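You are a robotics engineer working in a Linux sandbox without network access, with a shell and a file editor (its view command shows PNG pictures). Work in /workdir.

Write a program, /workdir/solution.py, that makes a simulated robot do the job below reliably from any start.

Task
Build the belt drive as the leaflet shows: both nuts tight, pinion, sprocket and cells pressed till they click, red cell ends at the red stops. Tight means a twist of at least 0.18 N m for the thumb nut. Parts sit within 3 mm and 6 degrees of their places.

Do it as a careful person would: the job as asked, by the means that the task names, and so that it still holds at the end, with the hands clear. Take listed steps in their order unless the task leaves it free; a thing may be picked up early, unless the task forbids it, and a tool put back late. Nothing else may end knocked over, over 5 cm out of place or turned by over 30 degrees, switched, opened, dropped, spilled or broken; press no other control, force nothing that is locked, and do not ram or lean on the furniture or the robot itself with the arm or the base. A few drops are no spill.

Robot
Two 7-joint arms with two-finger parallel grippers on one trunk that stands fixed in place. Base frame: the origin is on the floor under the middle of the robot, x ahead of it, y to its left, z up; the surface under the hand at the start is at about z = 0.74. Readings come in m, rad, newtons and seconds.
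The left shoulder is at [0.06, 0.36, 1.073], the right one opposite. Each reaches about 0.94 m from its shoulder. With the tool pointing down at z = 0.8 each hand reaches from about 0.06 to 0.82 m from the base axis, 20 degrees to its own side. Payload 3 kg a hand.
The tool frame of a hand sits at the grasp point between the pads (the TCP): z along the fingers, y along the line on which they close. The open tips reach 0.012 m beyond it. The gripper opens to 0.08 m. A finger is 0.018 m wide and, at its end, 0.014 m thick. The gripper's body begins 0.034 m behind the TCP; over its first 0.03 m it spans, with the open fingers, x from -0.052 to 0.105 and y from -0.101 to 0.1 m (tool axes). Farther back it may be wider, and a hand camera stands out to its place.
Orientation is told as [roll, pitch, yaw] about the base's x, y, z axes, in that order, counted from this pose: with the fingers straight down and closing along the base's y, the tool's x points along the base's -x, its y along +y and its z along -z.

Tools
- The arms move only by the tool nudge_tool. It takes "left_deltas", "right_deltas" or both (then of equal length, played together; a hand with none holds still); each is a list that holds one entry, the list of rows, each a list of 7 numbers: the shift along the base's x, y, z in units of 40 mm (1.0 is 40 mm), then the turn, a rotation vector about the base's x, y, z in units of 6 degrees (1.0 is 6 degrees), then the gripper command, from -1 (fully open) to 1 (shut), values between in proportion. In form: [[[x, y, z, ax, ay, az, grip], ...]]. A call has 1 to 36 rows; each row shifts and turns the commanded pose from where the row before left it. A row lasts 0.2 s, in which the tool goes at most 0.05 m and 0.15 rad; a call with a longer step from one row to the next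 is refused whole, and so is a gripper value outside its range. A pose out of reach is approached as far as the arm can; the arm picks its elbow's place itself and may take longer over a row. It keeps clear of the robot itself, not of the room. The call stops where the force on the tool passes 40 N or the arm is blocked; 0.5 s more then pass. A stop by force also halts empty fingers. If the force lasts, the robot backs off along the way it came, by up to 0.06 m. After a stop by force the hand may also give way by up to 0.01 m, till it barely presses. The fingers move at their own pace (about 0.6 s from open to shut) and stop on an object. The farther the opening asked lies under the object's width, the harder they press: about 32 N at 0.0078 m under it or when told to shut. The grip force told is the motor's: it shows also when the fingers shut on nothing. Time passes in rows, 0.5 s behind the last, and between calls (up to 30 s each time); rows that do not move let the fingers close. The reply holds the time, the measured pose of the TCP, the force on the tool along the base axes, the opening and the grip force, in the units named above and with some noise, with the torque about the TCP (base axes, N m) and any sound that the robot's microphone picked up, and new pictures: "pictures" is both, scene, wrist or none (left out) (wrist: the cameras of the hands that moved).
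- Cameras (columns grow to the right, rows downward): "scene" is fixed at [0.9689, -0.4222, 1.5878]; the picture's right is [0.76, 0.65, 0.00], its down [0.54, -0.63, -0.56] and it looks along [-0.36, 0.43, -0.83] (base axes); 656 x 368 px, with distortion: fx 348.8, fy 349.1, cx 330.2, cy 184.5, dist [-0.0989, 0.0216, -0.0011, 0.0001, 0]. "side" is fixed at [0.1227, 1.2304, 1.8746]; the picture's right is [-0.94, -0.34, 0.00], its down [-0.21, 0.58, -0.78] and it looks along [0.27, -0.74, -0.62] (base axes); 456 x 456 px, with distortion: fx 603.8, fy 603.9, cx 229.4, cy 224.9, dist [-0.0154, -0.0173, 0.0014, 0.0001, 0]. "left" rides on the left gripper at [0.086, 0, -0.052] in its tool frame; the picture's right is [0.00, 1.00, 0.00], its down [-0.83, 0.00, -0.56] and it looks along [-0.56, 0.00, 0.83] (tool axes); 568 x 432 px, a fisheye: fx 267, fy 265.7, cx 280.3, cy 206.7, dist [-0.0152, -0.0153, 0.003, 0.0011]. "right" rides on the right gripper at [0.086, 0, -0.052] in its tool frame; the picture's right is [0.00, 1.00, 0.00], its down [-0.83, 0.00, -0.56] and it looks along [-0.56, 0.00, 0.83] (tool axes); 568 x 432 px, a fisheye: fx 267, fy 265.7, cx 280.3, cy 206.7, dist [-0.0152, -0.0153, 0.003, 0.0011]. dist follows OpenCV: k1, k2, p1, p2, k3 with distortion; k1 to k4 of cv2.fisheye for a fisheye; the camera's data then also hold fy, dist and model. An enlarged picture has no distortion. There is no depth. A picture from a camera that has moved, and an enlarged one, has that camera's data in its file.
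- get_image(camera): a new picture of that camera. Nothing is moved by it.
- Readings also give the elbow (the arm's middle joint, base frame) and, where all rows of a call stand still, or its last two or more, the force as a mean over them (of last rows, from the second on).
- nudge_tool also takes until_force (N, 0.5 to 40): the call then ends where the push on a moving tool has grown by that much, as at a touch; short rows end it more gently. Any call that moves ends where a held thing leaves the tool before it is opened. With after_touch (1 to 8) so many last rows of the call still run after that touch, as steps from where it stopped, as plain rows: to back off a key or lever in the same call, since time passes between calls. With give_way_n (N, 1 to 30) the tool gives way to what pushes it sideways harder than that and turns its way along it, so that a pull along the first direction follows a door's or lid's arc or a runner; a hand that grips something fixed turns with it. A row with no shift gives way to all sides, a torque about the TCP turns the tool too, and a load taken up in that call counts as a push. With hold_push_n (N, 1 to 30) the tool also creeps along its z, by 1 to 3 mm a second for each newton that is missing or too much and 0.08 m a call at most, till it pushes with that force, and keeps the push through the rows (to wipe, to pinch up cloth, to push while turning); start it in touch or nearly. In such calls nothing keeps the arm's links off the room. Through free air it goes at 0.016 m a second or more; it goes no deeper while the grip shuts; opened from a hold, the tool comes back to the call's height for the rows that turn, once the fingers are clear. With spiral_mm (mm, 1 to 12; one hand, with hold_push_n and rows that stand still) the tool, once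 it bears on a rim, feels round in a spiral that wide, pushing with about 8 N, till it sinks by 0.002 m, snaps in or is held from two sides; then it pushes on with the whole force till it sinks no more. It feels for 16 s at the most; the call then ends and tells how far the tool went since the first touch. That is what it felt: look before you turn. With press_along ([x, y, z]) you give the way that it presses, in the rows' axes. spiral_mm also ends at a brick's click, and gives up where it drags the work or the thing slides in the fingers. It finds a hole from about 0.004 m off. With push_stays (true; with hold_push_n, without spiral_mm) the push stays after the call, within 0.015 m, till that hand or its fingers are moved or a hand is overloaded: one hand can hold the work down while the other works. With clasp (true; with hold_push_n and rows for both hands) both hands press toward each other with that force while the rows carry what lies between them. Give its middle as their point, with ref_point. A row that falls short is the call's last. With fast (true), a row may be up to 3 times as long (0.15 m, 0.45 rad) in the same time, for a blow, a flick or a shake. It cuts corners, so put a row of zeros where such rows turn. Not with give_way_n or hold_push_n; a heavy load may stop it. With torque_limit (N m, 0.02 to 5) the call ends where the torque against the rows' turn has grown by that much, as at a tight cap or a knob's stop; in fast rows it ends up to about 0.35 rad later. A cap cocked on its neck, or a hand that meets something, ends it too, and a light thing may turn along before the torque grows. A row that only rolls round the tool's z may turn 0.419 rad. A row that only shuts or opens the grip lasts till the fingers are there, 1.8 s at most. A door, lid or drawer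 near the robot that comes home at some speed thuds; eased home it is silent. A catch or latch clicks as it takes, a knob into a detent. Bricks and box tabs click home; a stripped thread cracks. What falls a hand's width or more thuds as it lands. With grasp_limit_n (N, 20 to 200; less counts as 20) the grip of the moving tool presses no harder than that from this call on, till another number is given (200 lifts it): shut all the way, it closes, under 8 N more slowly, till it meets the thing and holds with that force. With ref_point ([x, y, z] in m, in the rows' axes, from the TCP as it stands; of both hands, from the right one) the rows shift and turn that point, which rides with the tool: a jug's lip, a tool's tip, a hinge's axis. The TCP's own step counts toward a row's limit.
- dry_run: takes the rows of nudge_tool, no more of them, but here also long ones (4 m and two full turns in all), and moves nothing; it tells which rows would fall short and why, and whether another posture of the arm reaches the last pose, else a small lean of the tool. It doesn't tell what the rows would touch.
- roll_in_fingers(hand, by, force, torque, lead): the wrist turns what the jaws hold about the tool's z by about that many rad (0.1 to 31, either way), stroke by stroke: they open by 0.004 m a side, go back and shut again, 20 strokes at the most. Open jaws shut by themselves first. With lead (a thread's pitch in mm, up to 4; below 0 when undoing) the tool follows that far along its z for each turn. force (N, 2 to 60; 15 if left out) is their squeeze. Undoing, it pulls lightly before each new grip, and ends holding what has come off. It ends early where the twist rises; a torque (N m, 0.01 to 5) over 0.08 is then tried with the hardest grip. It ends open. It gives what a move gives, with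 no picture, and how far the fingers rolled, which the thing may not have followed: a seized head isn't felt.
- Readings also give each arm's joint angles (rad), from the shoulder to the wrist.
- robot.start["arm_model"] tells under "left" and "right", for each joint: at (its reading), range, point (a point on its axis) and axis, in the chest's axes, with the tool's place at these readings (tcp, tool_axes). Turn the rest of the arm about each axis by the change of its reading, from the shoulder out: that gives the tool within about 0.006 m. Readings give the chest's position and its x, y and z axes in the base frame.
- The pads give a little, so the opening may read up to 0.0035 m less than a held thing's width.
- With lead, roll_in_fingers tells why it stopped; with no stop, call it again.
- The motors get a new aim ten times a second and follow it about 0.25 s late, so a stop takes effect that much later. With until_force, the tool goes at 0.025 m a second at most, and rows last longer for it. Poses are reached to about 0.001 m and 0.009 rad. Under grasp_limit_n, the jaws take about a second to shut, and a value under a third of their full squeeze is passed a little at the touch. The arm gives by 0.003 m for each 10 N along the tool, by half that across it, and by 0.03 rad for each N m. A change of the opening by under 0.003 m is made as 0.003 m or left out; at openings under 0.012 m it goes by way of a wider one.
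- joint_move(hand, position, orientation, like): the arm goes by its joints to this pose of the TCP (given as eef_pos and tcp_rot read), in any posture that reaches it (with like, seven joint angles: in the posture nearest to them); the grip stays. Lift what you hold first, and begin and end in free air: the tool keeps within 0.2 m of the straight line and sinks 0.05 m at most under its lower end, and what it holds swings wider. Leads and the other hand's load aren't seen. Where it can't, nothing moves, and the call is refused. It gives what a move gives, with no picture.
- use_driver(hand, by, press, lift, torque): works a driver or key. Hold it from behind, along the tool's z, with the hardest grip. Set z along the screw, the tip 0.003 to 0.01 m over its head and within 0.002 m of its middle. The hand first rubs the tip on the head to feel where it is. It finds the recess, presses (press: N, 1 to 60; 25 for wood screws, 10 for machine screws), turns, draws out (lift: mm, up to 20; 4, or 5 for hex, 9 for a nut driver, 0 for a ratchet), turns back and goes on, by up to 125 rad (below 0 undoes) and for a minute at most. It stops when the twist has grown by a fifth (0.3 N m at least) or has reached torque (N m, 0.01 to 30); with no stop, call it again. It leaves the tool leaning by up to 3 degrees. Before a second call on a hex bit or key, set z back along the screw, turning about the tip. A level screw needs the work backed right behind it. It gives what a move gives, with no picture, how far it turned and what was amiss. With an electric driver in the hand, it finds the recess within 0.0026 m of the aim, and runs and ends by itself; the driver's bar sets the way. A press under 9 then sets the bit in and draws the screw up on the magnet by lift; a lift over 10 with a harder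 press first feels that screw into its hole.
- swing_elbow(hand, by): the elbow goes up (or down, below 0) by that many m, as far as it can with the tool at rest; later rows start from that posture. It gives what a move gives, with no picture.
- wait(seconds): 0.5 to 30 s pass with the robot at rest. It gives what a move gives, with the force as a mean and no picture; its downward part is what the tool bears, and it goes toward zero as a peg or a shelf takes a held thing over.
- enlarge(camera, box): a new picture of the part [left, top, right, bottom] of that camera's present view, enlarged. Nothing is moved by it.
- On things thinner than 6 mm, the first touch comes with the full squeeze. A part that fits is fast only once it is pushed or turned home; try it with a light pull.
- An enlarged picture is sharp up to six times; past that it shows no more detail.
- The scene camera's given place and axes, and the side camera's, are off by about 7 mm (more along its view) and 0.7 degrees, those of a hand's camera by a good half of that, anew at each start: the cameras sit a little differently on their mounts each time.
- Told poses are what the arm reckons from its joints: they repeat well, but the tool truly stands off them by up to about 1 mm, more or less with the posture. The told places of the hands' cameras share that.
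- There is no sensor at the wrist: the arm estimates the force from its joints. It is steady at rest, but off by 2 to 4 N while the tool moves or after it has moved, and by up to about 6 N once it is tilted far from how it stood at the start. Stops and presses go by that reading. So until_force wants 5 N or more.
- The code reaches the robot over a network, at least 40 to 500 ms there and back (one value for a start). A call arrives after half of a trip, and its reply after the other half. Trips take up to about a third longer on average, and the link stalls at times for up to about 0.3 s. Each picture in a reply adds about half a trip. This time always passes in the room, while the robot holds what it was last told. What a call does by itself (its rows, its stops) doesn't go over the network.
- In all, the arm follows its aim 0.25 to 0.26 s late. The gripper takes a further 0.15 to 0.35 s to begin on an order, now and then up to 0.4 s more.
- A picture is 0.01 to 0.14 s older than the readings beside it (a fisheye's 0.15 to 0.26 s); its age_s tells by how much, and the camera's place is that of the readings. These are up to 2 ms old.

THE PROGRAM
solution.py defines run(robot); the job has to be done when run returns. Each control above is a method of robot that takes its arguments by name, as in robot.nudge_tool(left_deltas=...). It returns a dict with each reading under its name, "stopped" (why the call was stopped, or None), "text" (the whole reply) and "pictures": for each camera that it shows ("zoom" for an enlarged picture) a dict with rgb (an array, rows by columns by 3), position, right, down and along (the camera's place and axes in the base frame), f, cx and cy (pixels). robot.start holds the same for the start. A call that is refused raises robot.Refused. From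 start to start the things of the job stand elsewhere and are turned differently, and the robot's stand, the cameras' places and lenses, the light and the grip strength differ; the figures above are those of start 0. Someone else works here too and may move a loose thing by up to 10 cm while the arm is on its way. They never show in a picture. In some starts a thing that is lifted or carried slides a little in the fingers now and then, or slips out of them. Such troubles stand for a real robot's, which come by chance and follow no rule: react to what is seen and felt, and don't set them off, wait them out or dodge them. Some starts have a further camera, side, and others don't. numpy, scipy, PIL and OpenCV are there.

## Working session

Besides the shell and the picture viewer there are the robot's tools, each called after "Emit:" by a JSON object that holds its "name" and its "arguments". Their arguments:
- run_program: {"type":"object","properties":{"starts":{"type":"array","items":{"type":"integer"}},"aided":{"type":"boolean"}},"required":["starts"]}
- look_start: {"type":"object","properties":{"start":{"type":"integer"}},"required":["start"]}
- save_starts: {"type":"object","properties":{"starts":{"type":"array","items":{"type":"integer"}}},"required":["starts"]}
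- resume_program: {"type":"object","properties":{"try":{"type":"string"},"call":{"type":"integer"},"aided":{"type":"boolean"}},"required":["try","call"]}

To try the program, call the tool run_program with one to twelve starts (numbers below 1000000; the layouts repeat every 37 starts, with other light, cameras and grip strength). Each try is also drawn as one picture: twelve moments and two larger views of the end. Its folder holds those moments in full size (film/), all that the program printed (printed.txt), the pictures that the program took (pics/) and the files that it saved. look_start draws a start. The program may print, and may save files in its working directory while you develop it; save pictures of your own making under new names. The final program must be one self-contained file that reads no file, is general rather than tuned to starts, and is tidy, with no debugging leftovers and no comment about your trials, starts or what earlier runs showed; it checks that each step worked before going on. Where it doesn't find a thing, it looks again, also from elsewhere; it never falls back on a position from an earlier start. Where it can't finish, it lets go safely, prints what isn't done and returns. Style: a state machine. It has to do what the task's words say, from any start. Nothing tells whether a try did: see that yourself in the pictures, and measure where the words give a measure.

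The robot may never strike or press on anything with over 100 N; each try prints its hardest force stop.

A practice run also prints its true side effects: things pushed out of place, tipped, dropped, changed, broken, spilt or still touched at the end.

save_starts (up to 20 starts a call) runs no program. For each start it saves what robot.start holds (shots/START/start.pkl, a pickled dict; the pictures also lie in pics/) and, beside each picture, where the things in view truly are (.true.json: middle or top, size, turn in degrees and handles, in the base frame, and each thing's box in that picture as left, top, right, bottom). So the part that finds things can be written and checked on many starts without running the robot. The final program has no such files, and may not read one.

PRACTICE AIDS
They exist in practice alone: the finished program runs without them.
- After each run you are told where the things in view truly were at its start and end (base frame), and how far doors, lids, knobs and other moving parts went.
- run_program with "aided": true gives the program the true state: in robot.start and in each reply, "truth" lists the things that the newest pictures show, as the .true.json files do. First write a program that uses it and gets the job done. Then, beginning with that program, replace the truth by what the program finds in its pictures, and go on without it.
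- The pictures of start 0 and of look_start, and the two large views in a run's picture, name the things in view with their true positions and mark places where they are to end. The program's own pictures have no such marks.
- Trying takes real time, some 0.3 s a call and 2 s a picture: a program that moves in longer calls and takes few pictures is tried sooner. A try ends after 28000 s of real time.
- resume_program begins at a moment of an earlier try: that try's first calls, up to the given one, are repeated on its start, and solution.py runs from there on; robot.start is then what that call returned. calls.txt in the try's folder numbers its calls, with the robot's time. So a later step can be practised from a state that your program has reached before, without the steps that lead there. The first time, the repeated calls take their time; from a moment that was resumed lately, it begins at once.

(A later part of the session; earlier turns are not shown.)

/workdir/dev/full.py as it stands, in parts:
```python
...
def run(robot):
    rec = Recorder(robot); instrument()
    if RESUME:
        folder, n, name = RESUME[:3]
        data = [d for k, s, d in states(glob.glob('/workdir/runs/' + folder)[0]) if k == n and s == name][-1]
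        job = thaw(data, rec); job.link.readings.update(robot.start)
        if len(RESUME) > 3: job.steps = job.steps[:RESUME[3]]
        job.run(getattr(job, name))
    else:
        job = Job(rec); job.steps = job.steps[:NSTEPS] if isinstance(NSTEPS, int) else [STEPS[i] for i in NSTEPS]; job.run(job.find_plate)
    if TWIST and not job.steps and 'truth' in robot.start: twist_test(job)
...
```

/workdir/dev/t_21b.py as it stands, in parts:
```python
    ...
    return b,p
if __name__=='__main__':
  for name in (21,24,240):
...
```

Emit:
{"name": "run_program", "arguments": {"starts": [250,251,252,254,256,257,223,227,234,249,253,255]}}

```text
start 250: the program ran to its end; ended at 1728 s after 763 calls; force stops 0; side effects: none; picture: runs/028_start250/film.png
truly, at the start (base frame, m): can motor middle [0.485, 0.173, 0.762], turned -62.0 degrees; white bush middle [0.699, 0.308, 0.762], turned -26.0 degrees; white gear middle [0.52, -0.107, 0.753], turned -149.0 degrees; yellow bush middle [0.697, 0.198, 0.766], turned 163.0 degrees; yellow gear middle [0.713, -0.101, 0.757], turned 103.0 degrees; blue bush middle [0.846, 0.227, 0.746], turned -94.0 degrees; blue gear middle [0.643, -0.226, 0.766], turned -70.0 degrees; gear bridge middle [0.78, 0.043, 0.761], turned -90.0 degrees; motor pinion middle [0.595, 0.268, 0.762], turned -90.0 degrees; thumb nut middle [0.73, 0.208, 0.756], turned -90.0 degrees; thumb nut middle [0.721, 0.254, 0.756], turned 120.0 degrees; chain sprocket middle [0.557, -0.278, 0.756], turned -174.0 degrees; cell middle [0.855, -0.148, 0.747], turned 109.0 degrees; cell middle [0.711, -0.242, 0.756], turned 98.0 degrees; drive plate middle [0.658, 0.043, 0.792], turned -90.0 degrees; belt drive work board middle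 [0.68, 0.043, 0.751], turned -90.0 degrees
truly, at the end (base frame, m): can motor middle [0.684, 0.102, 0.774], turned -114.0 degrees; white bush middle [0.684, 0.07, 0.774], turned -32.0 degrees; white gear middle [0.684, 0.07, 0.795], turned -84.0 degrees; yellow bush middle [0.684, 0.038, 0.778], turned 163.0 degrees; yellow gear middle [0.684, 0.038, 0.803], turned 101.0 degrees; blue bush middle [0.684, 0.002, 0.782], turned 71.0 degrees; blue gear middle [0.684, 0.002, 0.82], turned 171.0 degrees; gear bridge middle [0.685, 0.044, 0.819], turned -90.0 degrees; motor pinion middle [0.684, 0.102, 0.791], turned 135.0 degrees; thumb nut middle [0.684, 0.132, 0.829], turned -113.0 degrees; thumb nut middle [0.684, -0.044, 0.829], turned 98.0 degrees; chain sprocket middle [0.684, 0.002, 0.835], turned -178.0 degrees; cell middle [0.618, 0.082, 0.771], turned -90.0 degrees; cell middle [0.618, 0.006, 0.771], turned -91.0 degrees; blue t-shirt middle [0.782, -0.437, 0.775], its own corners (two of the hem, then the upper outer ends) [[0.705, -0.444, 0.745], [0.777, -0.435, 0.745], [0.833, -0.538, 0.745], [0.728, -0.362, 0.745]], the middle of its top edge [0.868, -0.461, 0.749], 20% lying open; laundry basket middle [0.78, -0.45, 0.78], turned -90.0 degrees
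Done: press the first cell in.
Done: press the second cell in.
Done: set the motor in its well.
Done: press the pinion on.
Trouble in 'aim': the left arm was stopped: stopped in row 12 (left hand): the held thing left the tool; the commanded pose is now the measured one.
Done: put the white bush on.
Done: put the yellow bush on.
Done: put the blue bush on.
Done: put the white gear on.
Done: put the yellow gear on.
Done: put the blue gear on.
Done: put the bridge on.
Done: tighten the first nut.
Done: tighten the second nut.
The sprocket is no longer where it was.
Done: press the sprocket on.

start 251: the program ran to its end; ended at 1531 s after 777 calls; force stops 0; side effects: none; picture: runs/028_start251/film.png
truly, at the start (base frame, m): can motor middle [0.542, 0.172, 0.754], turned 91.0 degrees; white bush middle [0.772, 0.452, 0.753], turned 21.0 degrees; white gear middle [0.694, -0.149, 0.757], turned 162.0 degrees; yellow bush middle [0.742, 0.241, 0.766], turned -70.0 degrees; yellow gear middle [0.706, -0.065, 0.762], turned -129.0 degrees; blue bush middle [0.777, 0.223, 0.77], turned -131.0 degrees; blue gear middle [0.565, -0.05, 0.762], turned 87.0 degrees; gear bridge middle [0.83, 0.093, 0.761], turned -90.0 degrees; motor pinion middle [0.645, 0.318, 0.762], turned -90.0 degrees; thumb nut middle [0.768, 0.284, 0.756], turned 94.0 degrees; thumb nut middle [0.848, 0.313, 0.756], turned -113.0 degrees; chain sprocket middle [0.577, -0.203, 0.754], turned -142.0 degrees; cell middle [0.86, -0.11, 0.756], turned 15.0 degrees; cell middle [0.795, -0.242, 0.756], turned 173.0 degrees; drive plate middle [0.708, 0.093, 0.792], turned -90.0 degrees; blue t-shirt middle [0.832, -0.387, 0.775], its own corners (two of the hem, then the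 upper outer ends) [[0.755, -0.394, 0.745], [0.827, -0.385, 0.745], [0.883, -0.488, 0.745], [0.778, -0.312, 0.745]], the middle of its top edge [0.918, -0.411, 0.749], 20% lying open
truly, at the end (base frame, m): can motor middle [0.734, 0.151, 0.774], turned 51.0 degrees; white bush middle [0.734, 0.119, 0.774], turned 25.0 degrees; white gear middle [0.734, 0.119, 0.795], turned 79.0 degrees; yellow bush middle [0.734, 0.087, 0.778], turned -69.0 degrees; yellow gear middle [0.734, 0.087, 0.803], turned 93.0 degrees; blue bush middle [0.734, 0.051, 0.782], turned -130.0 degrees; blue gear middle [0.734, 0.051, 0.82], turned -83.0 degrees; gear bridge middle [0.734, 0.092, 0.819], turned -90.0 degrees; motor pinion middle [0.734, 0.151, 0.791], turned 135.0 degrees; thumb nut middle [0.734, 0.181, 0.829], turned 71.0 degrees; thumb nut middle [0.734, 0.005, 0.829], turned -137.0 degrees; chain sprocket middle [0.734, 0.051, 0.835], turned 26.0 degrees; cell middle [0.668, 0.055, 0.771], turned -90.0 degrees; cell middle [0.668, 0.131, 0.771], turned -90.0 degrees; blue t-shirt middle [0.832, -0.387, 0.775], its own corners (two of the hem, then the upper outer ends) [[0.755, -0.394, 0.745], [0.827, -0.385, 0.745], [0.883, -0.488, 0.745], [0.778, -0.312, 0.745]], the middle of its top edge [0.918, -0.411, 0.749], 20% lying open; laundry basket middle [0.83, -0.4, 0.78], turned -90.0 degrees
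Done: press the first cell in.
Done: press the second cell in.
The motor is no longer where it was.
Done: set the motor in its well.
Done: press the pinion on.
Done: put the white bush on.
Done: put the yellow bush on.
Done: put the blue bush on.
Done: put the white gear on.
Done: put the yellow gear on.
Done: put the blue gear on.
Done: put the bridge on.
Done: tighten the first nut.
Done: tighten the second nut.
Done: press the sprocket on.

start 252: the program ran to its end; ended at 1451 s after 743 calls; force stops 0; side effects: none; picture: runs/028_start252/film.png
truly, at the start (base frame, m): can motor middle [0.543, -0.135, 0.771], turned -69.0 degrees; white bush middle [0.552, 0.247, 0.762], turned 11.0 degrees; white gear middle [0.807, -0.302, 0.757], turned 53.0 degrees; yellow bush middle [0.706, 0.098, 0.766], turned -77.0 degrees; yellow gear middle [0.695, -0.258, 0.757], turned -2.0 degrees; blue bush middle [0.849, 0.106, 0.746], turned -90.0 degrees; blue gear middle [0.512, -0.209, 0.762], turned 11.0 degrees; gear bridge middle [0.78, -0.057, 0.761], turned -90.0 degrees; motor pinion middle [0.595, 0.168, 0.762], turned -90.0 degrees; thumb nut middle [0.784, 0.093, 0.756], turned -167.0 degrees; thumb nut middle [0.73, 0.168, 0.756], turned -90.0 degrees; chain sprocket middle [0.568, -0.321, 0.756], turned 35.0 degrees; cell middle [0.755, -0.227, 0.762], turned -90.0 degrees; cell middle [0.751, -0.376, 0.756], turned -47.0 degrees; drive plate middle [0.658, -0.057, 0.792], turned -90.0 degrees; belt drive work board middle [0.68, -0.057, 0.751], turned -90.0 degrees
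truly, at the end (base frame, m): white bush middle [0.684, -0.03, 0.774], turned 11.0 degrees; white gear middle [0.683, -0.031, 0.795], turned 112.0 degrees; yellow gear middle [0.684, -0.062, 0.803], turned 0.0 degrees; blue bush middle [0.684, -0.098, 0.782], turned -13.0 degrees; blue gear middle [0.684, -0.098, 0.82], turned -17.0 degrees; gear bridge middle [0.684, -0.056, 0.819], turned -90.0 degrees; motor pinion middle [0.684, 0.001, 0.791], turned -135.0 degrees; thumb nut middle [0.683, -0.144, 0.829], turned 49.0 degrees; thumb nut middle [0.684, 0.032, 0.829], turned -133.0 degrees; chain sprocket middle [0.684, -0.098, 0.835], turned 35.0 degrees; cell middle [0.618, -0.094, 0.771], turned -90.0 degrees; cell middle [0.618, -0.018, 0.771], turned -90.0 degrees; blue t-shirt middle [0.783, -0.537, 0.775], its own corners (two of the hem, then the upper outer ends) [[0.705, -0.544, 0.745], [0.777, -0.534, 0.745], [0.834, -0.638, 0.745], [0.729, -0.461, 0.745]], the middle of its top edge [0.868, -0.561, 0.749], 20% lying open; laundry basket middle [0.78, -0.55, 0.78], turned -90.0 degrees
Done: press the first cell in.
Done: press the second cell in.
Done: set the motor in its well.
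Done: press the pinion on.
Done: put the white bush on.
Done: put the yellow bush on.
Done: put the blue bush on.
Done: put the white gear on.
Done: put the yellow gear on.
Done: put the blue gear on.
Done: put the bridge on.
The thumb nut is no longer where it was.
Done: tighten the first nut.
Done: tighten the second nut.
Done: press the sprocket on.

start 254: the program ran to its end; ended at 1598 s after 778 calls; force stops 0; side effects: none; picture: runs/028_start254/film.png
truly, at the start (base frame, m): can motor middle [0.516, 0.173, 0.762], turned 82.0 degrees; white bush middle [0.728, 0.398, 0.753], turned -69.0 degrees; white gear middle [0.67, -0.24, 0.761], turned 144.0 degrees; yellow bush middle [0.835, 0.202, 0.757], turned 151.0 degrees; yellow gear middle [0.813, -0.122, 0.757], turned -168.0 degrees; blue bush middle [0.841, 0.095, 0.761], turned -145.0 degrees; blue gear middle [0.607, -0.161, 0.77], turned -5.0 degrees; gear bridge middle [0.78, 0.043, 0.761], turned -90.0 degrees; motor pinion middle [0.595, 0.268, 0.762], turned -90.0 degrees; thumb nut middle [0.838, 0.155, 0.747], turned -44.0 degrees; thumb nut middle [0.773, 0.228, 0.756], turned 176.0 degrees; chain sprocket middle [0.572, -0.303, 0.754], turned 90.0 degrees; cell middle [0.73, -0.152, 0.756], turned 140.0 degrees; cell middle [0.797, -0.219, 0.756], turned -49.0 degrees; drive plate middle [0.658, 0.043, 0.792], turned -90.0 degrees; belt drive work board middle [0.68, 0.043, 0.751], turned -90.0 degrees
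truly, at the end (base frame, m): can motor middle [0.684, 0.103, 0.774], turned 83.0 degrees; white bush middle [0.683, 0.071, 0.774], turned -68.0 degrees; white gear middle [0.683, 0.071, 0.795], turned -49.0 degrees; yellow bush middle [0.684, 0.038, 0.778], turned 152.0 degrees; yellow gear middle [0.684, 0.039, 0.803], turned -145.0 degrees; blue bush middle [0.684, 0.003, 0.782], turned -143.0 degrees; blue gear middle [0.684, 0.003, 0.82], turned -27.0 degrees; gear bridge middle [0.684, 0.045, 0.819], turned -89.0 degrees; motor pinion middle [0.684, 0.103, 0.791], turned 136.0 degrees; thumb nut middle [0.684, -0.044, 0.829], turned 127.0 degrees; thumb nut middle [0.683, 0.132, 0.829], turned 144.0 degrees; chain sprocket middle [0.684, 0.003, 0.835], turned 158.0 degrees; cell middle [0.618, 0.082, 0.771], turned -90.0 degrees; cell middle [0.618, 0.006, 0.771], turned -90.0 degrees; blue t-shirt middle [0.783, -0.437, 0.775], its own corners (two of the hem, then the upper outer ends) [[0.705, -0.444, 0.745], [0.777, -0.434, 0.745], [0.834, -0.538, 0.745], [0.729, -0.361, 0.745]], the middle of its top edge [0.868, -0.461, 0.749], 20% lying open; laundry basket middle [0.78, -0.45, 0.78], turned -90.0 degrees
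The cell is no longer where it was.
Done: press the first cell in.
Done: press the second cell in.
Done: set the motor in its well.
Done: press the pinion on.
Done: put the white bush on.
Done: put the yellow bush on.
Done: put the blue bush on.
Done: put the white gear on.
Done: put the yellow gear on.
Done: put the blue gear on.
Done: put the bridge on.
Done: tighten the first nut.
Done: tighten the second nut.
Done: press the sprocket on.

start 256: the program ran to its end; ended at 1576 s after 750 calls; force stops 0; side effects: none; picture: runs/028_start256/film.png
truly, at the start (base frame, m): can motor middle [0.521, 0.075, 0.762], turned -27.0 degrees; white bush middle [0.625, 0.273, 0.762], turned -164.0 degrees; white gear middle [0.679, -0.32, 0.757], turned 21.0 degrees; yellow bush middle [0.766, 0.16, 0.766], turned 54.0 degrees; yellow gear middle [0.681, -0.149, 0.761], turned -106.0 degrees; blue bush middle [0.714, 0.209, 0.77], turned -82.0 degrees; blue gear middle [0.573, -0.224, 0.766], turned -62.0 degrees; gear bridge middle [0.78, -0.007, 0.761], turned -90.0 degrees; motor pinion middle [0.595, 0.218, 0.762], turned -90.0 degrees; thumb nut middle [0.696, 0.17, 0.756], turned 38.0 degrees; thumb nut middle [0.765, 0.206, 0.756], turned 8.0 degrees; chain sprocket middle [0.589, -0.358, 0.753], turned 86.0 degrees; cell middle [0.707, -0.216, 0.756], turned 146.0 degrees; cell middle [0.771, -0.291, 0.756], turned 8.0 degrees; drive plate middle [0.658, -0.007, 0.792], turned -90.0 degrees; belt drive work board middle [0.68, -0.007, 0.751], turned -90.0 degrees
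truly, at the end (base frame, m): can motor middle [0.684, 0.053, 0.774], turned 33.0 degrees; white bush middle [0.684, 0.02, 0.774], turned -165.0 degrees; white gear middle [0.684, 0.02, 0.795], turned 19.0 degrees; yellow bush middle [0.683, -0.012, 0.778], turned 54.0 degrees; yellow gear middle [0.683, -0.011, 0.803], turned 2.0 degrees; blue bush middle [0.684, -0.047, 0.782], turned -83.0 degrees; blue gear middle [0.684, -0.047, 0.82], turned -1.0 degrees; gear bridge middle [0.684, -0.005, 0.819], turned -90.0 degrees; motor pinion middle [0.684, 0.053, 0.791], turned -127.0 degrees; thumb nut middle [0.683, -0.094, 0.829], turned 16.0 degrees; thumb nut middle [0.684, 0.082, 0.829], turned -30.0 degrees; chain sprocket middle [0.684, -0.047, 0.835], turned 142.0 degrees; cell middle [0.617, -0.043, 0.771], turned -90.0 degrees; cell middle [0.618, 0.033, 0.771], turned -90.0 degrees; blue t-shirt middle [0.783, -0.487, 0.775], its own corners (two of the hem, then the upper outer ends) [[0.705, -0.494, 0.745], [0.777, -0.484, 0.745], [0.834, -0.588, 0.745], [0.729, -0.411, 0.745]], the middle of its top edge [0.868, -0.511, 0.749], 20% lying open; laundry basket middle [0.78, -0.5, 0.78], turned -90.0 degrees
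Done: press the first cell in.
Done: press the second cell in.
Done: set the motor in its well.
Done: press the pinion on.
Done: put the white bush on.
Done: put the yellow bush on.
Done: put the blue bush on.
Done: put the white gear on.
Done: put the yellow gear on.
Done: put the blue gear on.
Done: put the bridge on.
Done: tighten the first nut.
Done: tighten the second nut.
Done: press the sprocket on.

start 257: the program ran to its end; ended at 1862 s after 986 calls; force stops 0; side effects: none; picture: runs/028_start257/film.png
truly, at the start (base frame, m): can motor middle [0.658, 0.181, 0.771], turned -55.0 degrees; white bush middle [0.537, 0.322, 0.762], turned -70.0 degrees; white gear middle [0.656, -0.24, 0.757], turned 93.0 degrees; yellow bush middle [0.786, 0.269, 0.766], turned 120.0 degrees; yellow gear middle [0.656, -0.112, 0.761], turned 43.0 degrees; blue bush middle [0.822, 0.014, 0.77], turned 117.0 degrees; blue gear middle [0.555, -0.127, 0.766], turned 105.0 degrees; gear bridge middle [0.78, 0.043, 0.761], turned -90.0 degrees; motor pinion middle [0.595, 0.268, 0.762], turned -90.0 degrees; thumb nut middle [0.76, 0.204, 0.756], turned 3.0 degrees; thumb nut middle [0.7, 0.266, 0.756], turned -23.0 degrees; chain sprocket middle [0.557, -0.305, 0.754], turned 144.0 degrees; cell middle [0.793, -0.157, 0.756], turned 73.0 degrees; cell middle [0.743, -0.278, 0.756], turned -20.0 degrees; drive plate middle [0.658, 0.043, 0.792], turned -90.0 degrees; belt drive work board middle [0.68, 0.043, 0.751], turned -90.0 degrees
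truly, at the end (base frame, m): can motor middle [0.684, 0.101, 0.774], turned -56.0 degrees; white bush middle [0.683, 0.069, 0.774], turned -71.0 degrees; white gear middle [0.683, 0.069, 0.795], turned -171.0 degrees; yellow bush middle [0.683, 0.037, 0.778], turned 120.0 degrees; yellow gear middle [0.684, 0.037, 0.803], turned 84.0 degrees; blue bush middle [0.683, 0.001, 0.782], turned 113.0 degrees; blue gear middle [0.683, 0.001, 0.82], turned 107.0 degrees; gear bridge middle [0.683, 0.043, 0.819], turned -90.0 degrees; motor pinion middle [0.684, 0.101, 0.791], turned -11.0 degrees; thumb nut middle [0.683, -0.045, 0.829], turned -102.0 degrees; thumb nut middle [0.683, 0.131, 0.829], turned -52.0 degrees; chain sprocket middle [0.683, 0.001, 0.835], turned -147.0 degrees; cell middle [0.617, 0.005, 0.771], turned -90.0 degrees; cell middle [0.617, 0.081, 0.771], turned -90.0 degrees; blue t-shirt middle [0.783, -0.437, 0.775], its own corners (two of the hem, then the upper outer ends) [[0.705, -0.444, 0.745], [0.777, -0.434, 0.745], [0.834, -0.538, 0.745], [0.729, -0.361, 0.745]], the middle of its top edge [0.868, -0.461, 0.749], 20% lying open; laundry basket middle [0.78, -0.45, 0.78], turned -90.0 degrees
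Done: press the first cell in.
Done: press the second cell in.
Done: set the motor in its well.
Done: press the pinion on.
Done: put the white bush on.
Done: put the yellow bush on.
Done: put the blue bush on.
Done: put the white gear on.
Done: put the yellow gear on.
Done: put the blue gear on.
Trouble in 'aim': the left arm was stopped: stopped in row 5 (left hand): the held thing left the tool; the commanded pose is now the measured one.
Done: put the bridge on.
Trouble in 'aim': the left arm was stopped: stopped in row 5 (left hand): the held thing left the tool; the commanded pose is now the measured one.
Done: tighten the first nut.
Done: tighten the second nut.
Done: press the sprocket on.

start 223: the program ran to its end; ended at 1614 s after 771 calls; force stops 0; side effects: none; picture: runs/028_start223/film.png
truly, at the start (base frame, m): can motor middle [0.446, 0.143, 0.762], turned 44.0 degrees; white bush middle [0.69, 0.374, 0.762], turned -77.0 degrees; white gear middle [0.697, -0.25, 0.757], turned 51.0 degrees; yellow bush middle [0.842, 0.122, 0.757], turned -149.0 degrees; yellow gear middle [0.651, -0.11, 0.757], turned 47.0 degrees; blue bush middle [0.806, 0.27, 0.77], turned 100.0 degrees; blue gear middle [0.559, -0.124, 0.77], turned -117.0 degrees; gear bridge middle [0.78, 0.043, 0.761], turned -90.0 degrees; motor pinion middle [0.595, 0.268, 0.762], turned -90.0 degrees; thumb nut middle [0.838, 0.212, 0.747], turned 156.0 degrees; thumb nut middle [0.708, 0.264, 0.756], turned -76.0 degrees; chain sprocket middle [0.579, -0.265, 0.756], turned 81.0 degrees; cell middle [0.862, -0.146, 0.747], turned -83.0 degrees; cell middle [0.791, -0.294, 0.756], turned 154.0 degrees; drive plate middle [0.658, 0.043, 0.792], turned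 -90.0 degrees; belt drive work board middle [0.68, 0.043, 0.751], turned -90.0 degrees
truly, at the end (base frame, m): can motor middle [0.685, 0.1, 0.774], turned 100.0 degrees; white bush middle [0.684, 0.068, 0.774], turned -76.0 degrees; white gear middle [0.684, 0.068, 0.795], turned 51.0 degrees; yellow bush middle [0.683, 0.036, 0.778], turned -151.0 degrees; yellow gear middle [0.684, 0.036, 0.803], turned 84.0 degrees; blue bush middle [0.684, 0.0, 0.782], turned 96.0 degrees; blue gear middle [0.684, 0.0, 0.82], turned -112.0 degrees; gear bridge middle [0.683, 0.042, 0.819], turned -90.0 degrees; motor pinion middle [0.685, 0.1, 0.791], turned -66.0 degrees; thumb nut middle [0.683, -0.046, 0.829], turned 131.0 degrees; thumb nut middle [0.684, 0.13, 0.829], turned -102.0 degrees; chain sprocket middle [0.684, 0.0, 0.835], turned 111.0 degrees; cell middle [0.618, 0.08, 0.771], turned -91.0 degrees; cell middle [0.618, 0.004, 0.771], turned -91.0 degrees; blue t-shirt middle [0.782, -0.437, 0.775], its own corners (two of the hem, then the upper outer ends) [[0.705, -0.444, 0.745], [0.777, -0.435, 0.745], [0.833, -0.538, 0.745], [0.728, -0.362, 0.745]], the middle of its top edge [0.868, -0.461, 0.749], 20% lying open; laundry basket middle [0.78, -0.45, 0.78], turned -90.0 degrees
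Done: press the first cell in.
Done: press the second cell in.
Done: set the motor in its well.
Done: press the pinion on.
Done: put the white bush on.
Done: put the yellow bush on.
Done: put the blue bush on.
Done: put the white gear on.
The yellow gear is no longer where it was.
Done: put the yellow gear on.
Done: put the blue gear on.
Done: put the bridge on.
Done: tighten the first nut.
Done: tighten the second nut.
Done: press the sprocket on.

start 227: the program ran to its end; ended at 1516 s after 753 calls; force stops 0; side effects: none; picture: runs/028_start227/film.png
truly, at the start (base frame, m): can motor middle [0.494, 0.112, 0.762], turned 142.0 degrees; white bush middle [0.516, 0.329, 0.753], turned 104.0 degrees; white gear middle [0.671, -0.271, 0.757], turned 59.0 degrees; yellow bush middle [0.741, 0.175, 0.766], turned -178.0 degrees; yellow gear middle [0.671, -0.099, 0.761], turned -5.0 degrees; blue bush middle [0.662, 0.247, 0.77], turned -90.0 degrees; blue gear middle [0.512, -0.105, 0.762], turned 125.0 degrees; gear bridge middle [0.78, 0.043, 0.761], turned -90.0 degrees; motor pinion middle [0.595, 0.268, 0.762], turned -90.0 degrees; thumb nut middle [0.834, 0.149, 0.752], turned 99.0 degrees; thumb nut middle [0.833, 0.26, 0.751], turned 75.0 degrees; chain sprocket middle [0.595, -0.212, 0.764], turned -90.0 degrees; cell middle [0.848, -0.174, 0.747], turned -136.0 degrees; cell middle [0.714, -0.188, 0.756], turned 126.0 degrees; drive plate middle [0.658, 0.043, 0.792], turned -90.0 degrees; belt drive work board middle [0.68, 0.043, 0.751], turned -90.0 degrees
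truly, at the end (base frame, m): can motor middle [0.685, 0.102, 0.774], turned 39.0 degrees; white bush middle [0.684, 0.07, 0.774], turned 106.0 degrees; white gear middle [0.684, 0.07, 0.795], turned 172.0 degrees; yellow bush middle [0.684, 0.038, 0.778], turned -177.0 degrees; yellow gear middle [0.684, 0.038, 0.803], turned -56.0 degrees; blue bush middle [0.684, 0.002, 0.782], turned -90.0 degrees; blue gear middle [0.684, 0.002, 0.82], turned 91.0 degrees; gear bridge middle [0.684, 0.045, 0.819], turned -90.0 degrees; motor pinion middle [0.685, 0.102, 0.791], turned 172.0 degrees; thumb nut middle [0.684, -0.044, 0.829], turned 70.0 degrees; thumb nut middle [0.684, 0.132, 0.829], turned 30.0 degrees; chain sprocket middle [0.684, 0.002, 0.835], turned -90.0 degrees; cell middle [0.618, 0.082, 0.771], turned -90.0 degrees; cell middle [0.618, 0.006, 0.771], turned -90.0 degrees; blue t-shirt middle [0.782, -0.437, 0.775], its own corners (two of the hem, then the upper outer ends) [[0.705, -0.444, 0.745], [0.777, -0.435, 0.745], [0.833, -0.538, 0.745], [0.728, -0.362, 0.745]], the middle of its top edge [0.868, -0.461, 0.749], 20% lying open; laundry basket middle [0.78, -0.45, 0.78], turned -90.0 degrees
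Done: press the first cell in.
Done: press the second cell in.
Done: set the motor in its well.
Done: press the pinion on.
Done: put the white bush on.
Done: put the yellow bush on.
Done: put the blue bush on.
Done: put the white gear on.
Done: put the yellow gear on.
Done: put the blue gear on.
Done: put the bridge on.
Done: tighten the first nut.
Done: tighten the second nut.
Done: press the sprocket on.

start 234: the program ran to its end; ended at 1132 s after 588 calls; force stops 0; side effects: none; picture: runs/028_start234/film.png
truly, at the start (base frame, m): can motor middle [0.488, 0.272, 0.754], turned -84.0 degrees; white bush middle [0.756, 0.393, 0.762], turned -86.0 degrees; white gear middle [0.701, -0.221, 0.757], turned -144.0 degrees; yellow bush middle [0.743, 0.26, 0.766], turned 67.0 degrees; yellow gear middle [0.68, -0.077, 0.765], turned -90.0 degrees; blue bush middle [0.688, 0.285, 0.77], turned 165.0 degrees; blue gear middle [0.515, -0.048, 0.762], turned 177.0 degrees; gear bridge middle [0.78, 0.093, 0.761], turned -90.0 degrees; motor pinion middle [0.595, 0.318, 0.762], turned -90.0 degrees; thumb nut middle [0.8, 0.225, 0.756], turned 36.0 degrees; thumb nut middle [0.745, 0.305, 0.756], turned -128.0 degrees; chain sprocket middle [0.595, -0.162, 0.764], turned -90.0 degrees; cell middle [0.806, -0.111, 0.756], turned -173.0 degrees; cell middle [0.835, -0.178, 0.747], turned -95.0 degrees; drive plate middle [0.658, 0.093, 0.792], turned -90.0 degrees; belt drive work board middle [0.68, 0.093, 0.751], turned -90.0 degrees
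truly, at the end (base frame, m): can motor middle [0.685, 0.152, 0.774], turned -34.0 degrees; white bush middle [0.648, 0.171, 0.774], turned -78.0 degrees; white gear middle [0.701, -0.221, 0.757], turned -144.0 degrees; yellow bush middle [0.743, 0.26, 0.766], turned 67.0 degrees; yellow gear middle [0.68, -0.077, 0.765], turned -90.0 degrees; blue bush middle [0.688, 0.285, 0.77], turned 165.0 degrees; blue gear middle [0.515, -0.048, 0.762], turned 177.0 degrees; gear bridge middle [0.78, 0.093, 0.761], turned -90.0 degrees; motor pinion middle [0.685, 0.152, 0.791], turned 136.0 degrees; thumb nut middle [0.8, 0.225, 0.756], turned 36.0 degrees; thumb nut middle [0.745, 0.305, 0.756], turned -128.0 degrees; chain sprocket middle [0.595, -0.162, 0.764], turned -90.0 degrees; cell middle [0.618, 0.055, 0.771], turned -90.0 degrees; cell middle [0.618, 0.131, 0.771], turned -90.0 degrees; blue t-shirt middle [0.783, -0.387, 0.775], its own corners (two of the hem, then the upper outer ends) [[0.705, -0.394, 0.745], [0.777, -0.384, 0.745], [0.833, -0.488, 0.745], [0.729, -0.311, 0.745]], the middle of its top edge [0.868, -0.411, 0.749], 20% lying open; laundry basket middle [0.78, -0.4, 0.78], turned -90.0 degrees
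Done: press the first cell in.
Done: press the second cell in.
Done: set the motor in its well.
Done: press the pinion on.
Trouble in 'aim': the left arm was stopped: stopped in row 13 (left hand): the held thing left the tool; the commanded pose is now the measured one.
There seems to be no way to take the white bush.
The white bush is no longer where it was.
The white bush is not on its seat.
There seems to be no way to take the white bush.
The white bush is not on its seat.
There seems to be no way to take the white bush.
There seems to be no way to take the white bush.
The white bush is not on its seat.
The white bush is no longer where it was.
The white bush is not to be found.
Not done: put the white bush on.
Not done: put the yellow bush on.
Not done: put the blue bush on.
Not done: put the white gear on.
Not done: put the yellow gear on.
Not done: put the blue gear on.
Not done: put the bridge on.
Not done: tighten the first nut.
Not done: tighten the second nut.
Not done: press the sprocket on.

start 249: the program ran to its end; ended at 1700 s after 783 calls; force stops 0; side effects: none; picture: runs/028_start249/film.png
truly, at the start (base frame, m): can motor middle [0.452, 0.068, 0.762], turned 89.0 degrees; white bush middle [0.762, 0.393, 0.753], turned 176.0 degrees; white gear middle [0.649, -0.231, 0.757], turned -72.0 degrees; yellow bush middle [0.839, -0.048, 0.757], turned 38.0 degrees; yellow gear middle [0.68, -0.127, 0.765], turned -90.0 degrees; blue bush middle [0.66, 0.268, 0.77], turned -90.0 degrees; blue gear middle [0.526, -0.175, 0.764], turned 107.0 degrees; gear bridge middle [0.78, 0.043, 0.761], turned -90.0 degrees; motor pinion middle [0.595, 0.268, 0.762], turned -90.0 degrees; thumb nut middle [0.755, 0.199, 0.756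], turned 5.0 degrees; thumb nut middle [0.71, 0.266, 0.756], turned 52.0 degrees; chain sprocket middle [0.578, -0.277, 0.756], turned -155.0 degrees; cell middle [0.787, -0.153, 0.756], turned -81.0 degrees; cell middle [0.844, -0.251, 0.747], turned -95.0 degrees; drive plate middle [0.658, 0.043, 0.792], turned -90.0 degrees; belt drive work board middle [0.68, 0.043, 0.751], turned -90.0 degrees
truly, at the end (base frame, m): can motor middle [0.685, 0.1, 0.774], turned 54.0 degrees; white bush middle [0.684, 0.068, 0.774], turned 175.0 degrees; white gear middle [0.685, 0.068, 0.795], turned 8.0 degrees; yellow bush middle [0.684, 0.036, 0.778], turned 141.0 degrees; yellow gear middle [0.684, 0.036, 0.803], turned -118.0 degrees; blue bush middle [0.684, 0.001, 0.782], turned -89.0 degrees; blue gear middle [0.684, 0.0, 0.82], turned -155.0 degrees; gear bridge middle [0.684, 0.042, 0.819], turned -90.0 degrees; motor pinion middle [0.685, 0.1, 0.791], turned -14.0 degrees; thumb nut middle [0.685, 0.13, 0.829], turned -26.0 degrees; thumb nut middle [0.683, -0.046, 0.829], turned 19.0 degrees; chain sprocket middle [0.684, 0.0, 0.835], turned 167.0 degrees; cell middle [0.618, 0.005, 0.771], turned -90.0 degrees; cell middle [0.619, 0.081, 0.771], turned -91.0 degrees; blue t-shirt middle [0.783, -0.437, 0.775], its own corners (two of the hem, then the upper outer ends) [[0.705, -0.444, 0.745], [0.777, -0.434, 0.745], [0.834, -0.538, 0.745], [0.729, -0.361, 0.745]], the middle of its top edge [0.868, -0.461, 0.749], 20% lying open; laundry basket middle [0.78, -0.45, 0.78], turned -90.0 degrees
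Done: press the first cell in.
Done: press the second cell in.
Done: set the motor in its well.
Done: press the pinion on.
Done: put the white bush on.
Done: put the yellow bush on.
Done: put the blue bush on.
Done: put the white gear on.
Done: put the yellow gear on.
Trouble in 'insert': the blue gear does not go on.
Done: put the blue gear on.
Done: put the bridge on.
Trouble in 'aim': the thumb nut has left the fingers.
Done: tighten the first nut.
Done: tighten the second nut.
Trouble in 'aim': the right arm was stopped: stopped in row 12 (right hand): the held thing left the tool; the commanded pose is now the measured one.
Done: press the sprocket on.

start 253: the program ran to its end; ended at 773 s after 469 calls; force stops 0; side effects: none; picture: runs/028_start253/film.png
truly, at the start (base frame, m): can motor middle [0.465, -0.002, 0.762], turned 152.0 degrees; white bush middle [0.738, 0.315, 0.762], turned -76.0 degrees; white gear middle [0.835, -0.241, 0.754], turned 66.0 degrees; yellow bush middle [0.841, 0.143, 0.757], turned 100.0 degrees; yellow gear middle [0.68, -0.127, 0.765], turned -90.0 degrees; blue bush middle [0.732, 0.202, 0.77], turned -146.0 degrees; blue gear middle [0.548, -0.111, 0.766], turned 101.0 degrees; gear bridge middle [0.78, 0.043, 0.761], turned -90.0 degrees; motor pinion middle [0.595, 0.268, 0.762], turned -90.0 degrees; thumb nut middle [0.809, 0.237, 0.756], turned -45.0 degrees; thumb nut middle [0.73, 0.268, 0.756], turned -90.0 degrees; chain sprocket middle [0.563, -0.23, 0.756], turned 118.0 degrees; cell middle [0.78, -0.177, 0.756], turned 166.0 degrees; cell middle [0.719, -0.282, 0.756], turned 45.0 degrees; drive plate middle [0.658, 0.043, 0.792], turned -90.0 degrees; belt drive work board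 middle [0.68, 0.043, 0.751], turned -90.0 degrees
truly, at the end (base frame, m): can motor middle [0.685, 0.102, 0.774], turned 148.0 degrees; white bush middle [0.677, 0.058, 0.775], turned -86.0 degrees; white gear middle [0.836, -0.241, 0.754], turned 66.0 degrees; yellow bush middle [0.841, 0.143, 0.757], turned 100.0 degrees; yellow gear middle [0.68, -0.127, 0.765], turned -90.0 degrees; blue bush middle [0.732, 0.202, 0.77], turned -146.0 degrees; blue gear middle [0.548, -0.111, 0.766], turned 101.0 degrees; gear bridge middle [0.78, 0.043, 0.761], turned -90.0 degrees; motor pinion middle [0.685, 0.102, 0.791], turned -45.0 degrees; thumb nut middle [0.809, 0.237, 0.756], turned -45.0 degrees; thumb nut middle [0.73, 0.268, 0.756], turned -90.0 degrees; chain sprocket middle [0.563, -0.23, 0.756], turned 118.0 degrees; cell middle [0.618, 0.005, 0.771], turned -90.0 degrees; cell middle [0.618, 0.081, 0.771], turned -91.0 degrees; blue t-shirt middle [0.782, -0.437, 0.775], its own corners (two of the hem, then the upper outer ends) [[0.705, -0.444, 0.745], [0.777, -0.435, 0.745], [0.833, -0.538, 0.745], [0.728, -0.362, 0.745]], the middle of its top edge [0.868, -0.461, 0.749], 20% lying open; laundry basket middle [0.78, -0.45, 0.78], turned -90.0 degrees
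Done: press the first cell in.
Done: press the second cell in.
Done: set the motor in its well.
Done: press the pinion on.
Trouble in 'insert': the white bush does not go on.
Trouble in 'insert': the white bush does not go on.
The white bush is not on its seat.
The white bush is no longer where it was.
The white bush is not on its seat.
The white bush is no longer where it was.
The white bush is not to be found.
Not done: put the white bush on.
Not done: put the yellow bush on.
Not done: put the blue bush on.
Not done: put the white gear on.
Not done: put the yellow gear on.
Not done: put the blue gear on.
Not done: put the bridge on.
Not done: tighten the first nut.
Not done: tighten the second nut.
Not done: press the sprocket on.

start 255: the program ran to its end; ended at 1389 s after 840 calls; force stops 0; side effects: none; picture: runs/028_start255/film.png
truly, at the start (base frame, m): can motor middle [0.489, -0.058, 0.762], turned 77.0 degrees; white bush middle [0.609, 0.301, 0.762], turned -86.0 degrees; white gear middle [0.845, -0.25, 0.753], turned 148.0 degrees; yellow bush middle [0.769, 0.217, 0.766], turned 90.0 degrees; yellow gear middle [0.68, -0.127, 0.765], turned -90.0 degrees; blue bush middle [0.84, 0.231, 0.761], turned -107.0 degrees; blue gear middle [0.67, -0.273, 0.766], turned 45.0 degrees; gear bridge middle [0.78, 0.043, 0.761], turned -90.0 degrees; motor pinion middle [0.595, 0.268, 0.762], turned -90.0 degrees; thumb nut middle [0.73, 0.208, 0.756], turned -90.0 degrees; thumb nut middle [0.772, 0.268, 0.756], turned 97.0 degrees; chain sprocket middle [0.524, -0.247, 0.753], turned 60.0 degrees; cell middle [0.783, -0.108, 0.756], turned 116.0 degrees; cell middle [0.765, -0.266, 0.756], turned -32.0 degrees; blue t-shirt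 middle [0.783, -0.437, 0.775], its own corners (two of the hem, then the upper outer ends) [[0.705, -0.444, 0.745], [0.777, -0.434, 0.745], [0.834, -0.538, 0.745], [0.729, -0.361, 0.745]], the middle of its top edge [0.868, -0.461, 0.749], 20% lying open; laundry basket middle [0.78, -0.45, 0.78], turned -90.0 degrees
truly, at the end (base frame, m): can motor middle [0.684, 0.101, 0.774], turned 137.0 degrees; white bush middle [0.684, 0.069, 0.774], turned -86.0 degrees; white gear middle [0.943, -0.257, 0.748], turned 152.0 degrees; yellow bush middle [0.684, 0.037, 0.778], turned 90.0 degrees; yellow gear middle [0.68, -0.127, 0.765], turned -90.0 degrees; blue bush middle [0.684, 0.001, 0.782], turned -106.0 degrees; blue gear middle [0.67, -0.273, 0.766], turned 45.0 degrees; gear bridge middle [0.78, 0.043, 0.761], turned -90.0 degrees; motor pinion middle [0.684, 0.101, 0.791], turned 172.0 degrees; thumb nut middle [0.73, 0.208, 0.756], turned -90.0 degrees; thumb nut middle [0.772, 0.268, 0.756], turned 97.0 degrees; chain sprocket middle [0.524, -0.247, 0.753], turned 60.0 degrees; cell middle [0.618, 0.081, 0.771], turned -90.0 degrees; cell middle [0.618, 0.005, 0.771], turned -90.0 degrees; blue t-shirt middle [0.783, -0.437, 0.775], its own corners (two of the hem, then the upper outer ends) [[0.705, -0.444, 0.745], [0.777, -0.434, 0.745], [0.834, -0.538, 0.745], [0.729, -0.361, 0.745]], the middle of its top edge [0.868, -0.461, 0.749], 20% lying open; laundry basket middle [0.78, -0.45, 0.78], turned -90.0 degrees
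Done: press the first cell in.
Done: press the second cell in.
Done: set the motor in its well.
Done: press the pinion on.
Done: put the white bush on.
Done: put the yellow bush on.
Done: put the blue bush on.
The white gear is no longer where it was.
Not done: put the white gear on.
Not done: put the yellow gear on.
Not done: put the blue gear on.
Not done: put the bridge on.
Not done: tighten the first nut.
Not done: tighten the second nut.
Not done: press the sprocket on.
```

```bash
cd /workdir/runs; ls 028_start253 028_start253/pics | head -40; ls 028_start253/pics | wc -l; sed -n 240,262p 028_start253/calls.txt | cut -c1-260
```

```text
028_start253:
calls.txt
film
film.png
pics
printed.txt
solution.py

028_start253/pics:
000_left.json
000_left.png
000_right.json
000_right.png
000_scene.json
000_scene.png
000_side.json
000_side.png
001_left.json
001_left.png
002_right.json
002_right.png
004_left.json
004_left.png
006_right.json
006_right.png
010_left.json
010_left.png
012_left.json
012_left.png
015_left.json
015_left.png
017_left.json
017_left.png
019_left.json
019_left.png
023_zoom.json
023_zoom.png
027_zoom.json
027_zoom.png
030_zoom.json
270
240 369.6 s wait
241 369.6 s enlarge
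242 374.3 s nudge_tool
243 375.4 s wait
244 375.5 s enlarge
245 379.8 s nudge_tool
246 380.9 s wait
247 381.0 s enlarge
248 382.4 s nudge_tool
249 383.5 s wait
250 383.6 s enlarge
251 385.8 s nudge_tool
252 387.2 s nudge_tool
253 388.0 s nudge_tool
254 388.8 s nudge_tool
255 389.5 s nudge_tool
256 391.9 s nudge_tool
257 392.9 s nudge_tool
258 394.1 s nudge_tool
259 395.7 s nudge_tool
260 399.0 s nudge_tool
261 400.1 s wait
262 400.2 s enlarge
```

```bash
cd /workdir/runs; python3 - <<'EOF'
import glob,os,cv2,numpy as np
def mont(run,a,b,out,cols=6,size=260):
    fs=[f for f in sorted(glob.glob(run+'/pics/*.png')) if a<=int(os.path.basename(f)[:3])<=b]
    ims=[]
    for f in fs:
        im=cv2.imread(f); h,w=im.shape[:2]; s=size/max(h,w); im=cv2.resize(im,None,fx=s,fy=s,interpolation=cv2.INTER_AREA)
        c=np.zeros((size,size,3),np.uint8); c[:im.shape[0],:im.shape[1]]=im[:size,:size]
        cv2.putText(c,os.path.basename(f)[:-4],(3,14),0,0.5,(255,0,255),2); ims.append(c)
    while len(ims)%cols: ims.append(np.zeros((size,size,3),np.uint8))
    cv2.imwrite(out,np.vstack([np.hstack(ims[i:i+cols]) for i in range(0,len(ims),cols)])); print(len(fs))
mont('028_start253',244,345,'/workdir/pics/m253.png')
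EOF
```

```text
17
```

View /workdir/pics/m253.png

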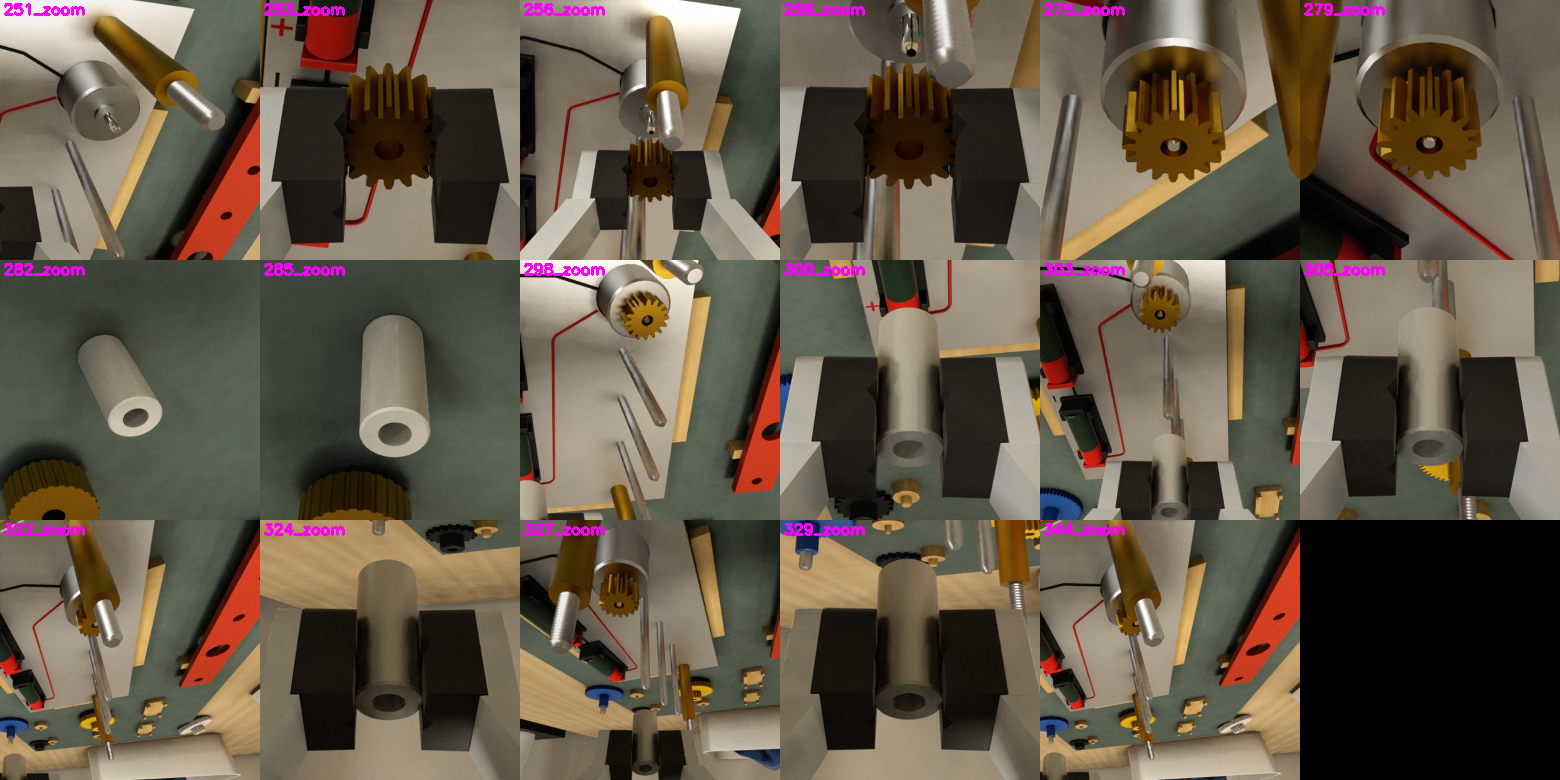

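```bash
cd /workdir; cat > dev/pm.py <<'EOF'
# pm.py run first last out [cols size]
import glob,os,sys,cv2,numpy as np
def mont(run,a,b,out,cols=6,size=260):
    fs=[f for f in sorted(glob.glob('/workdir/runs/'+run+'/pics/*.png'),key=lambda f:int(os.path.basename(f).split('_')[0])) if a<=int(os.path.basename(f).split('_')[0])<=b]
    ims=[]
    for f in fs:
        im=cv2.imread(f); h,w=im.shape[:2]; s=size/max(h,w); im=cv2.resize(im,None,fx=s,fy=s,interpolation=cv2.INTER_AREA)
        c=np.zeros((size,size,3),np.uint8); c[:im.shape[0],:im.shape[1]]=im[:size,:size]
        cv2.putText(c,os.path.basename(f)[:-4],(3,14),0,0.5,(255,0,255),2); ims.append(c)
    while len(ims)%cols: ims.append(np.zeros((size,size,3),np.uint8))
    cv2.imwrite('/workdir/pics/'+out,np.vstack([np.hstack(ims[i:i+cols]) for i in range(0,len(ims),cols)])); print(len(fs))
if __name__=='__main__': mont(sys.argv[1],int(sys.argv[2]),int(sys.argv[3]),sys.argv[4],*map(int,sys.argv[5:]))
EOF
ls runs/028_start255/pics | grep png | tail -95 | tr '\n' ' '; echo; ls runs/028_start234/pics | grep png | tail -95 | tr '\n' ' '; python3 dev/pm.py 028_start255 440 560 m255.png 6 250;  python3 dev/pm.py 028_start234 300 420 m234.png 6 250
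```

```text
521_right.png 523_right.png 525_right.png 528_zoom.png 531_zoom.png 540_right.png 542_right.png 544_right.png 547_zoom.png 550_zoom.png 558_right.png 560_right.png 562_right.png 565_zoom.png 568_zoom.png 576_right.png 578_right.png 580_right.png 584_zoom.png 587_zoom.png 598_right.png 600_right.png 602_right.png 605_zoom.png 609_zoom.png 618_right.png 620_right.png 622_right.png 625_zoom.png 628_zoom.png 640_right.png 642_right.png 644_right.png 647_zoom.png 650_zoom.png 663_right.png 665_right.png 667_right.png 670_zoom.png 673_zoom.png 683_right.png 685_right.png 688_right.png 691_zoom.png 694_zoom.png 703_right.png 705_right.png 707_right.png 710_zoom.png 713_zoom.png 724_right.png 726_right.png 728_right.png 731_zoom.png 734_zoom.png 744_right.png 746_right.png 748_right.png 751_zoom.png 755_zoom.png 764_right.png 766_right.png 768_right.png 771_zoom.png 774_zoom.png 782_right.png 784_right.png 786_right.png 790_zoom.png 793_zoom.png 801_right.png 803_right.png 805_right.png 808_zoom.png 811_zoom.png 821_right.png 823_right.png 826_right.png 829_zoom.png 832_zoom.png 839_right.png 841_right.png 843_right.png 846_zoom.png 849_zoom.png 856_right.png 858_right.png 860_right.png 864_zoom.png 867_zoom.png 876_right.png 878_right.png 880_right.png 883_zoom.png 886_zoom.png 
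412_left.png 414_left.png 416_left.png 419_right.png 421_right.png 423_right.png 425_right.png 427_right.png 429_right.png 432_right.png 436_zoom.png 439_zoom.png 442_left.png 444_left.png 446_left.png 450_zoom.png 453_zoom.png 455_left.png 457_left.png 459_left.png 461_left.png 463_left.png 466_left.png 468_left.png 472_right.png 474_right.png 476_right.png 478_right.png 480_right.png 482_right.png 484_right.png 489_zoom.png 492_zoom.png 494_left.png 496_left.png 498_left.png 502_zoom.png 505_zoom.png 508_right.png 510_right.png 512_right.png 516_zoom.png 519_zoom.png 522_left.png 524_left.png 526_left.png 528_left.png 530_left.png 533_left.png 535_left.png 538_right.png 540_right.png 542_right.png 544_right.png 546_right.png 548_right.png 550_right.png 554_zoom.png 557_zoom.png 560_left.png 562_left.png 564_left.png 567_right.png 569_right.png 571_right.png 574_left.png 576_left.png 578_left.png 581_left.png 583_left.png 586_right.png 588_right.png 590_right.png 592_right.png 594_right.png 597_left.png 599_left.png 601_left.png 605_right.png 607_right.png 609_right.png 612_left.png 614_left.png 616_left.png 618_left.png 620_left.png 622_left.png 624_left.png 627_right.png 629_right.png 631_right.png 633_right.png 635_right.png 638_right.png 640_right.png 30
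31
```

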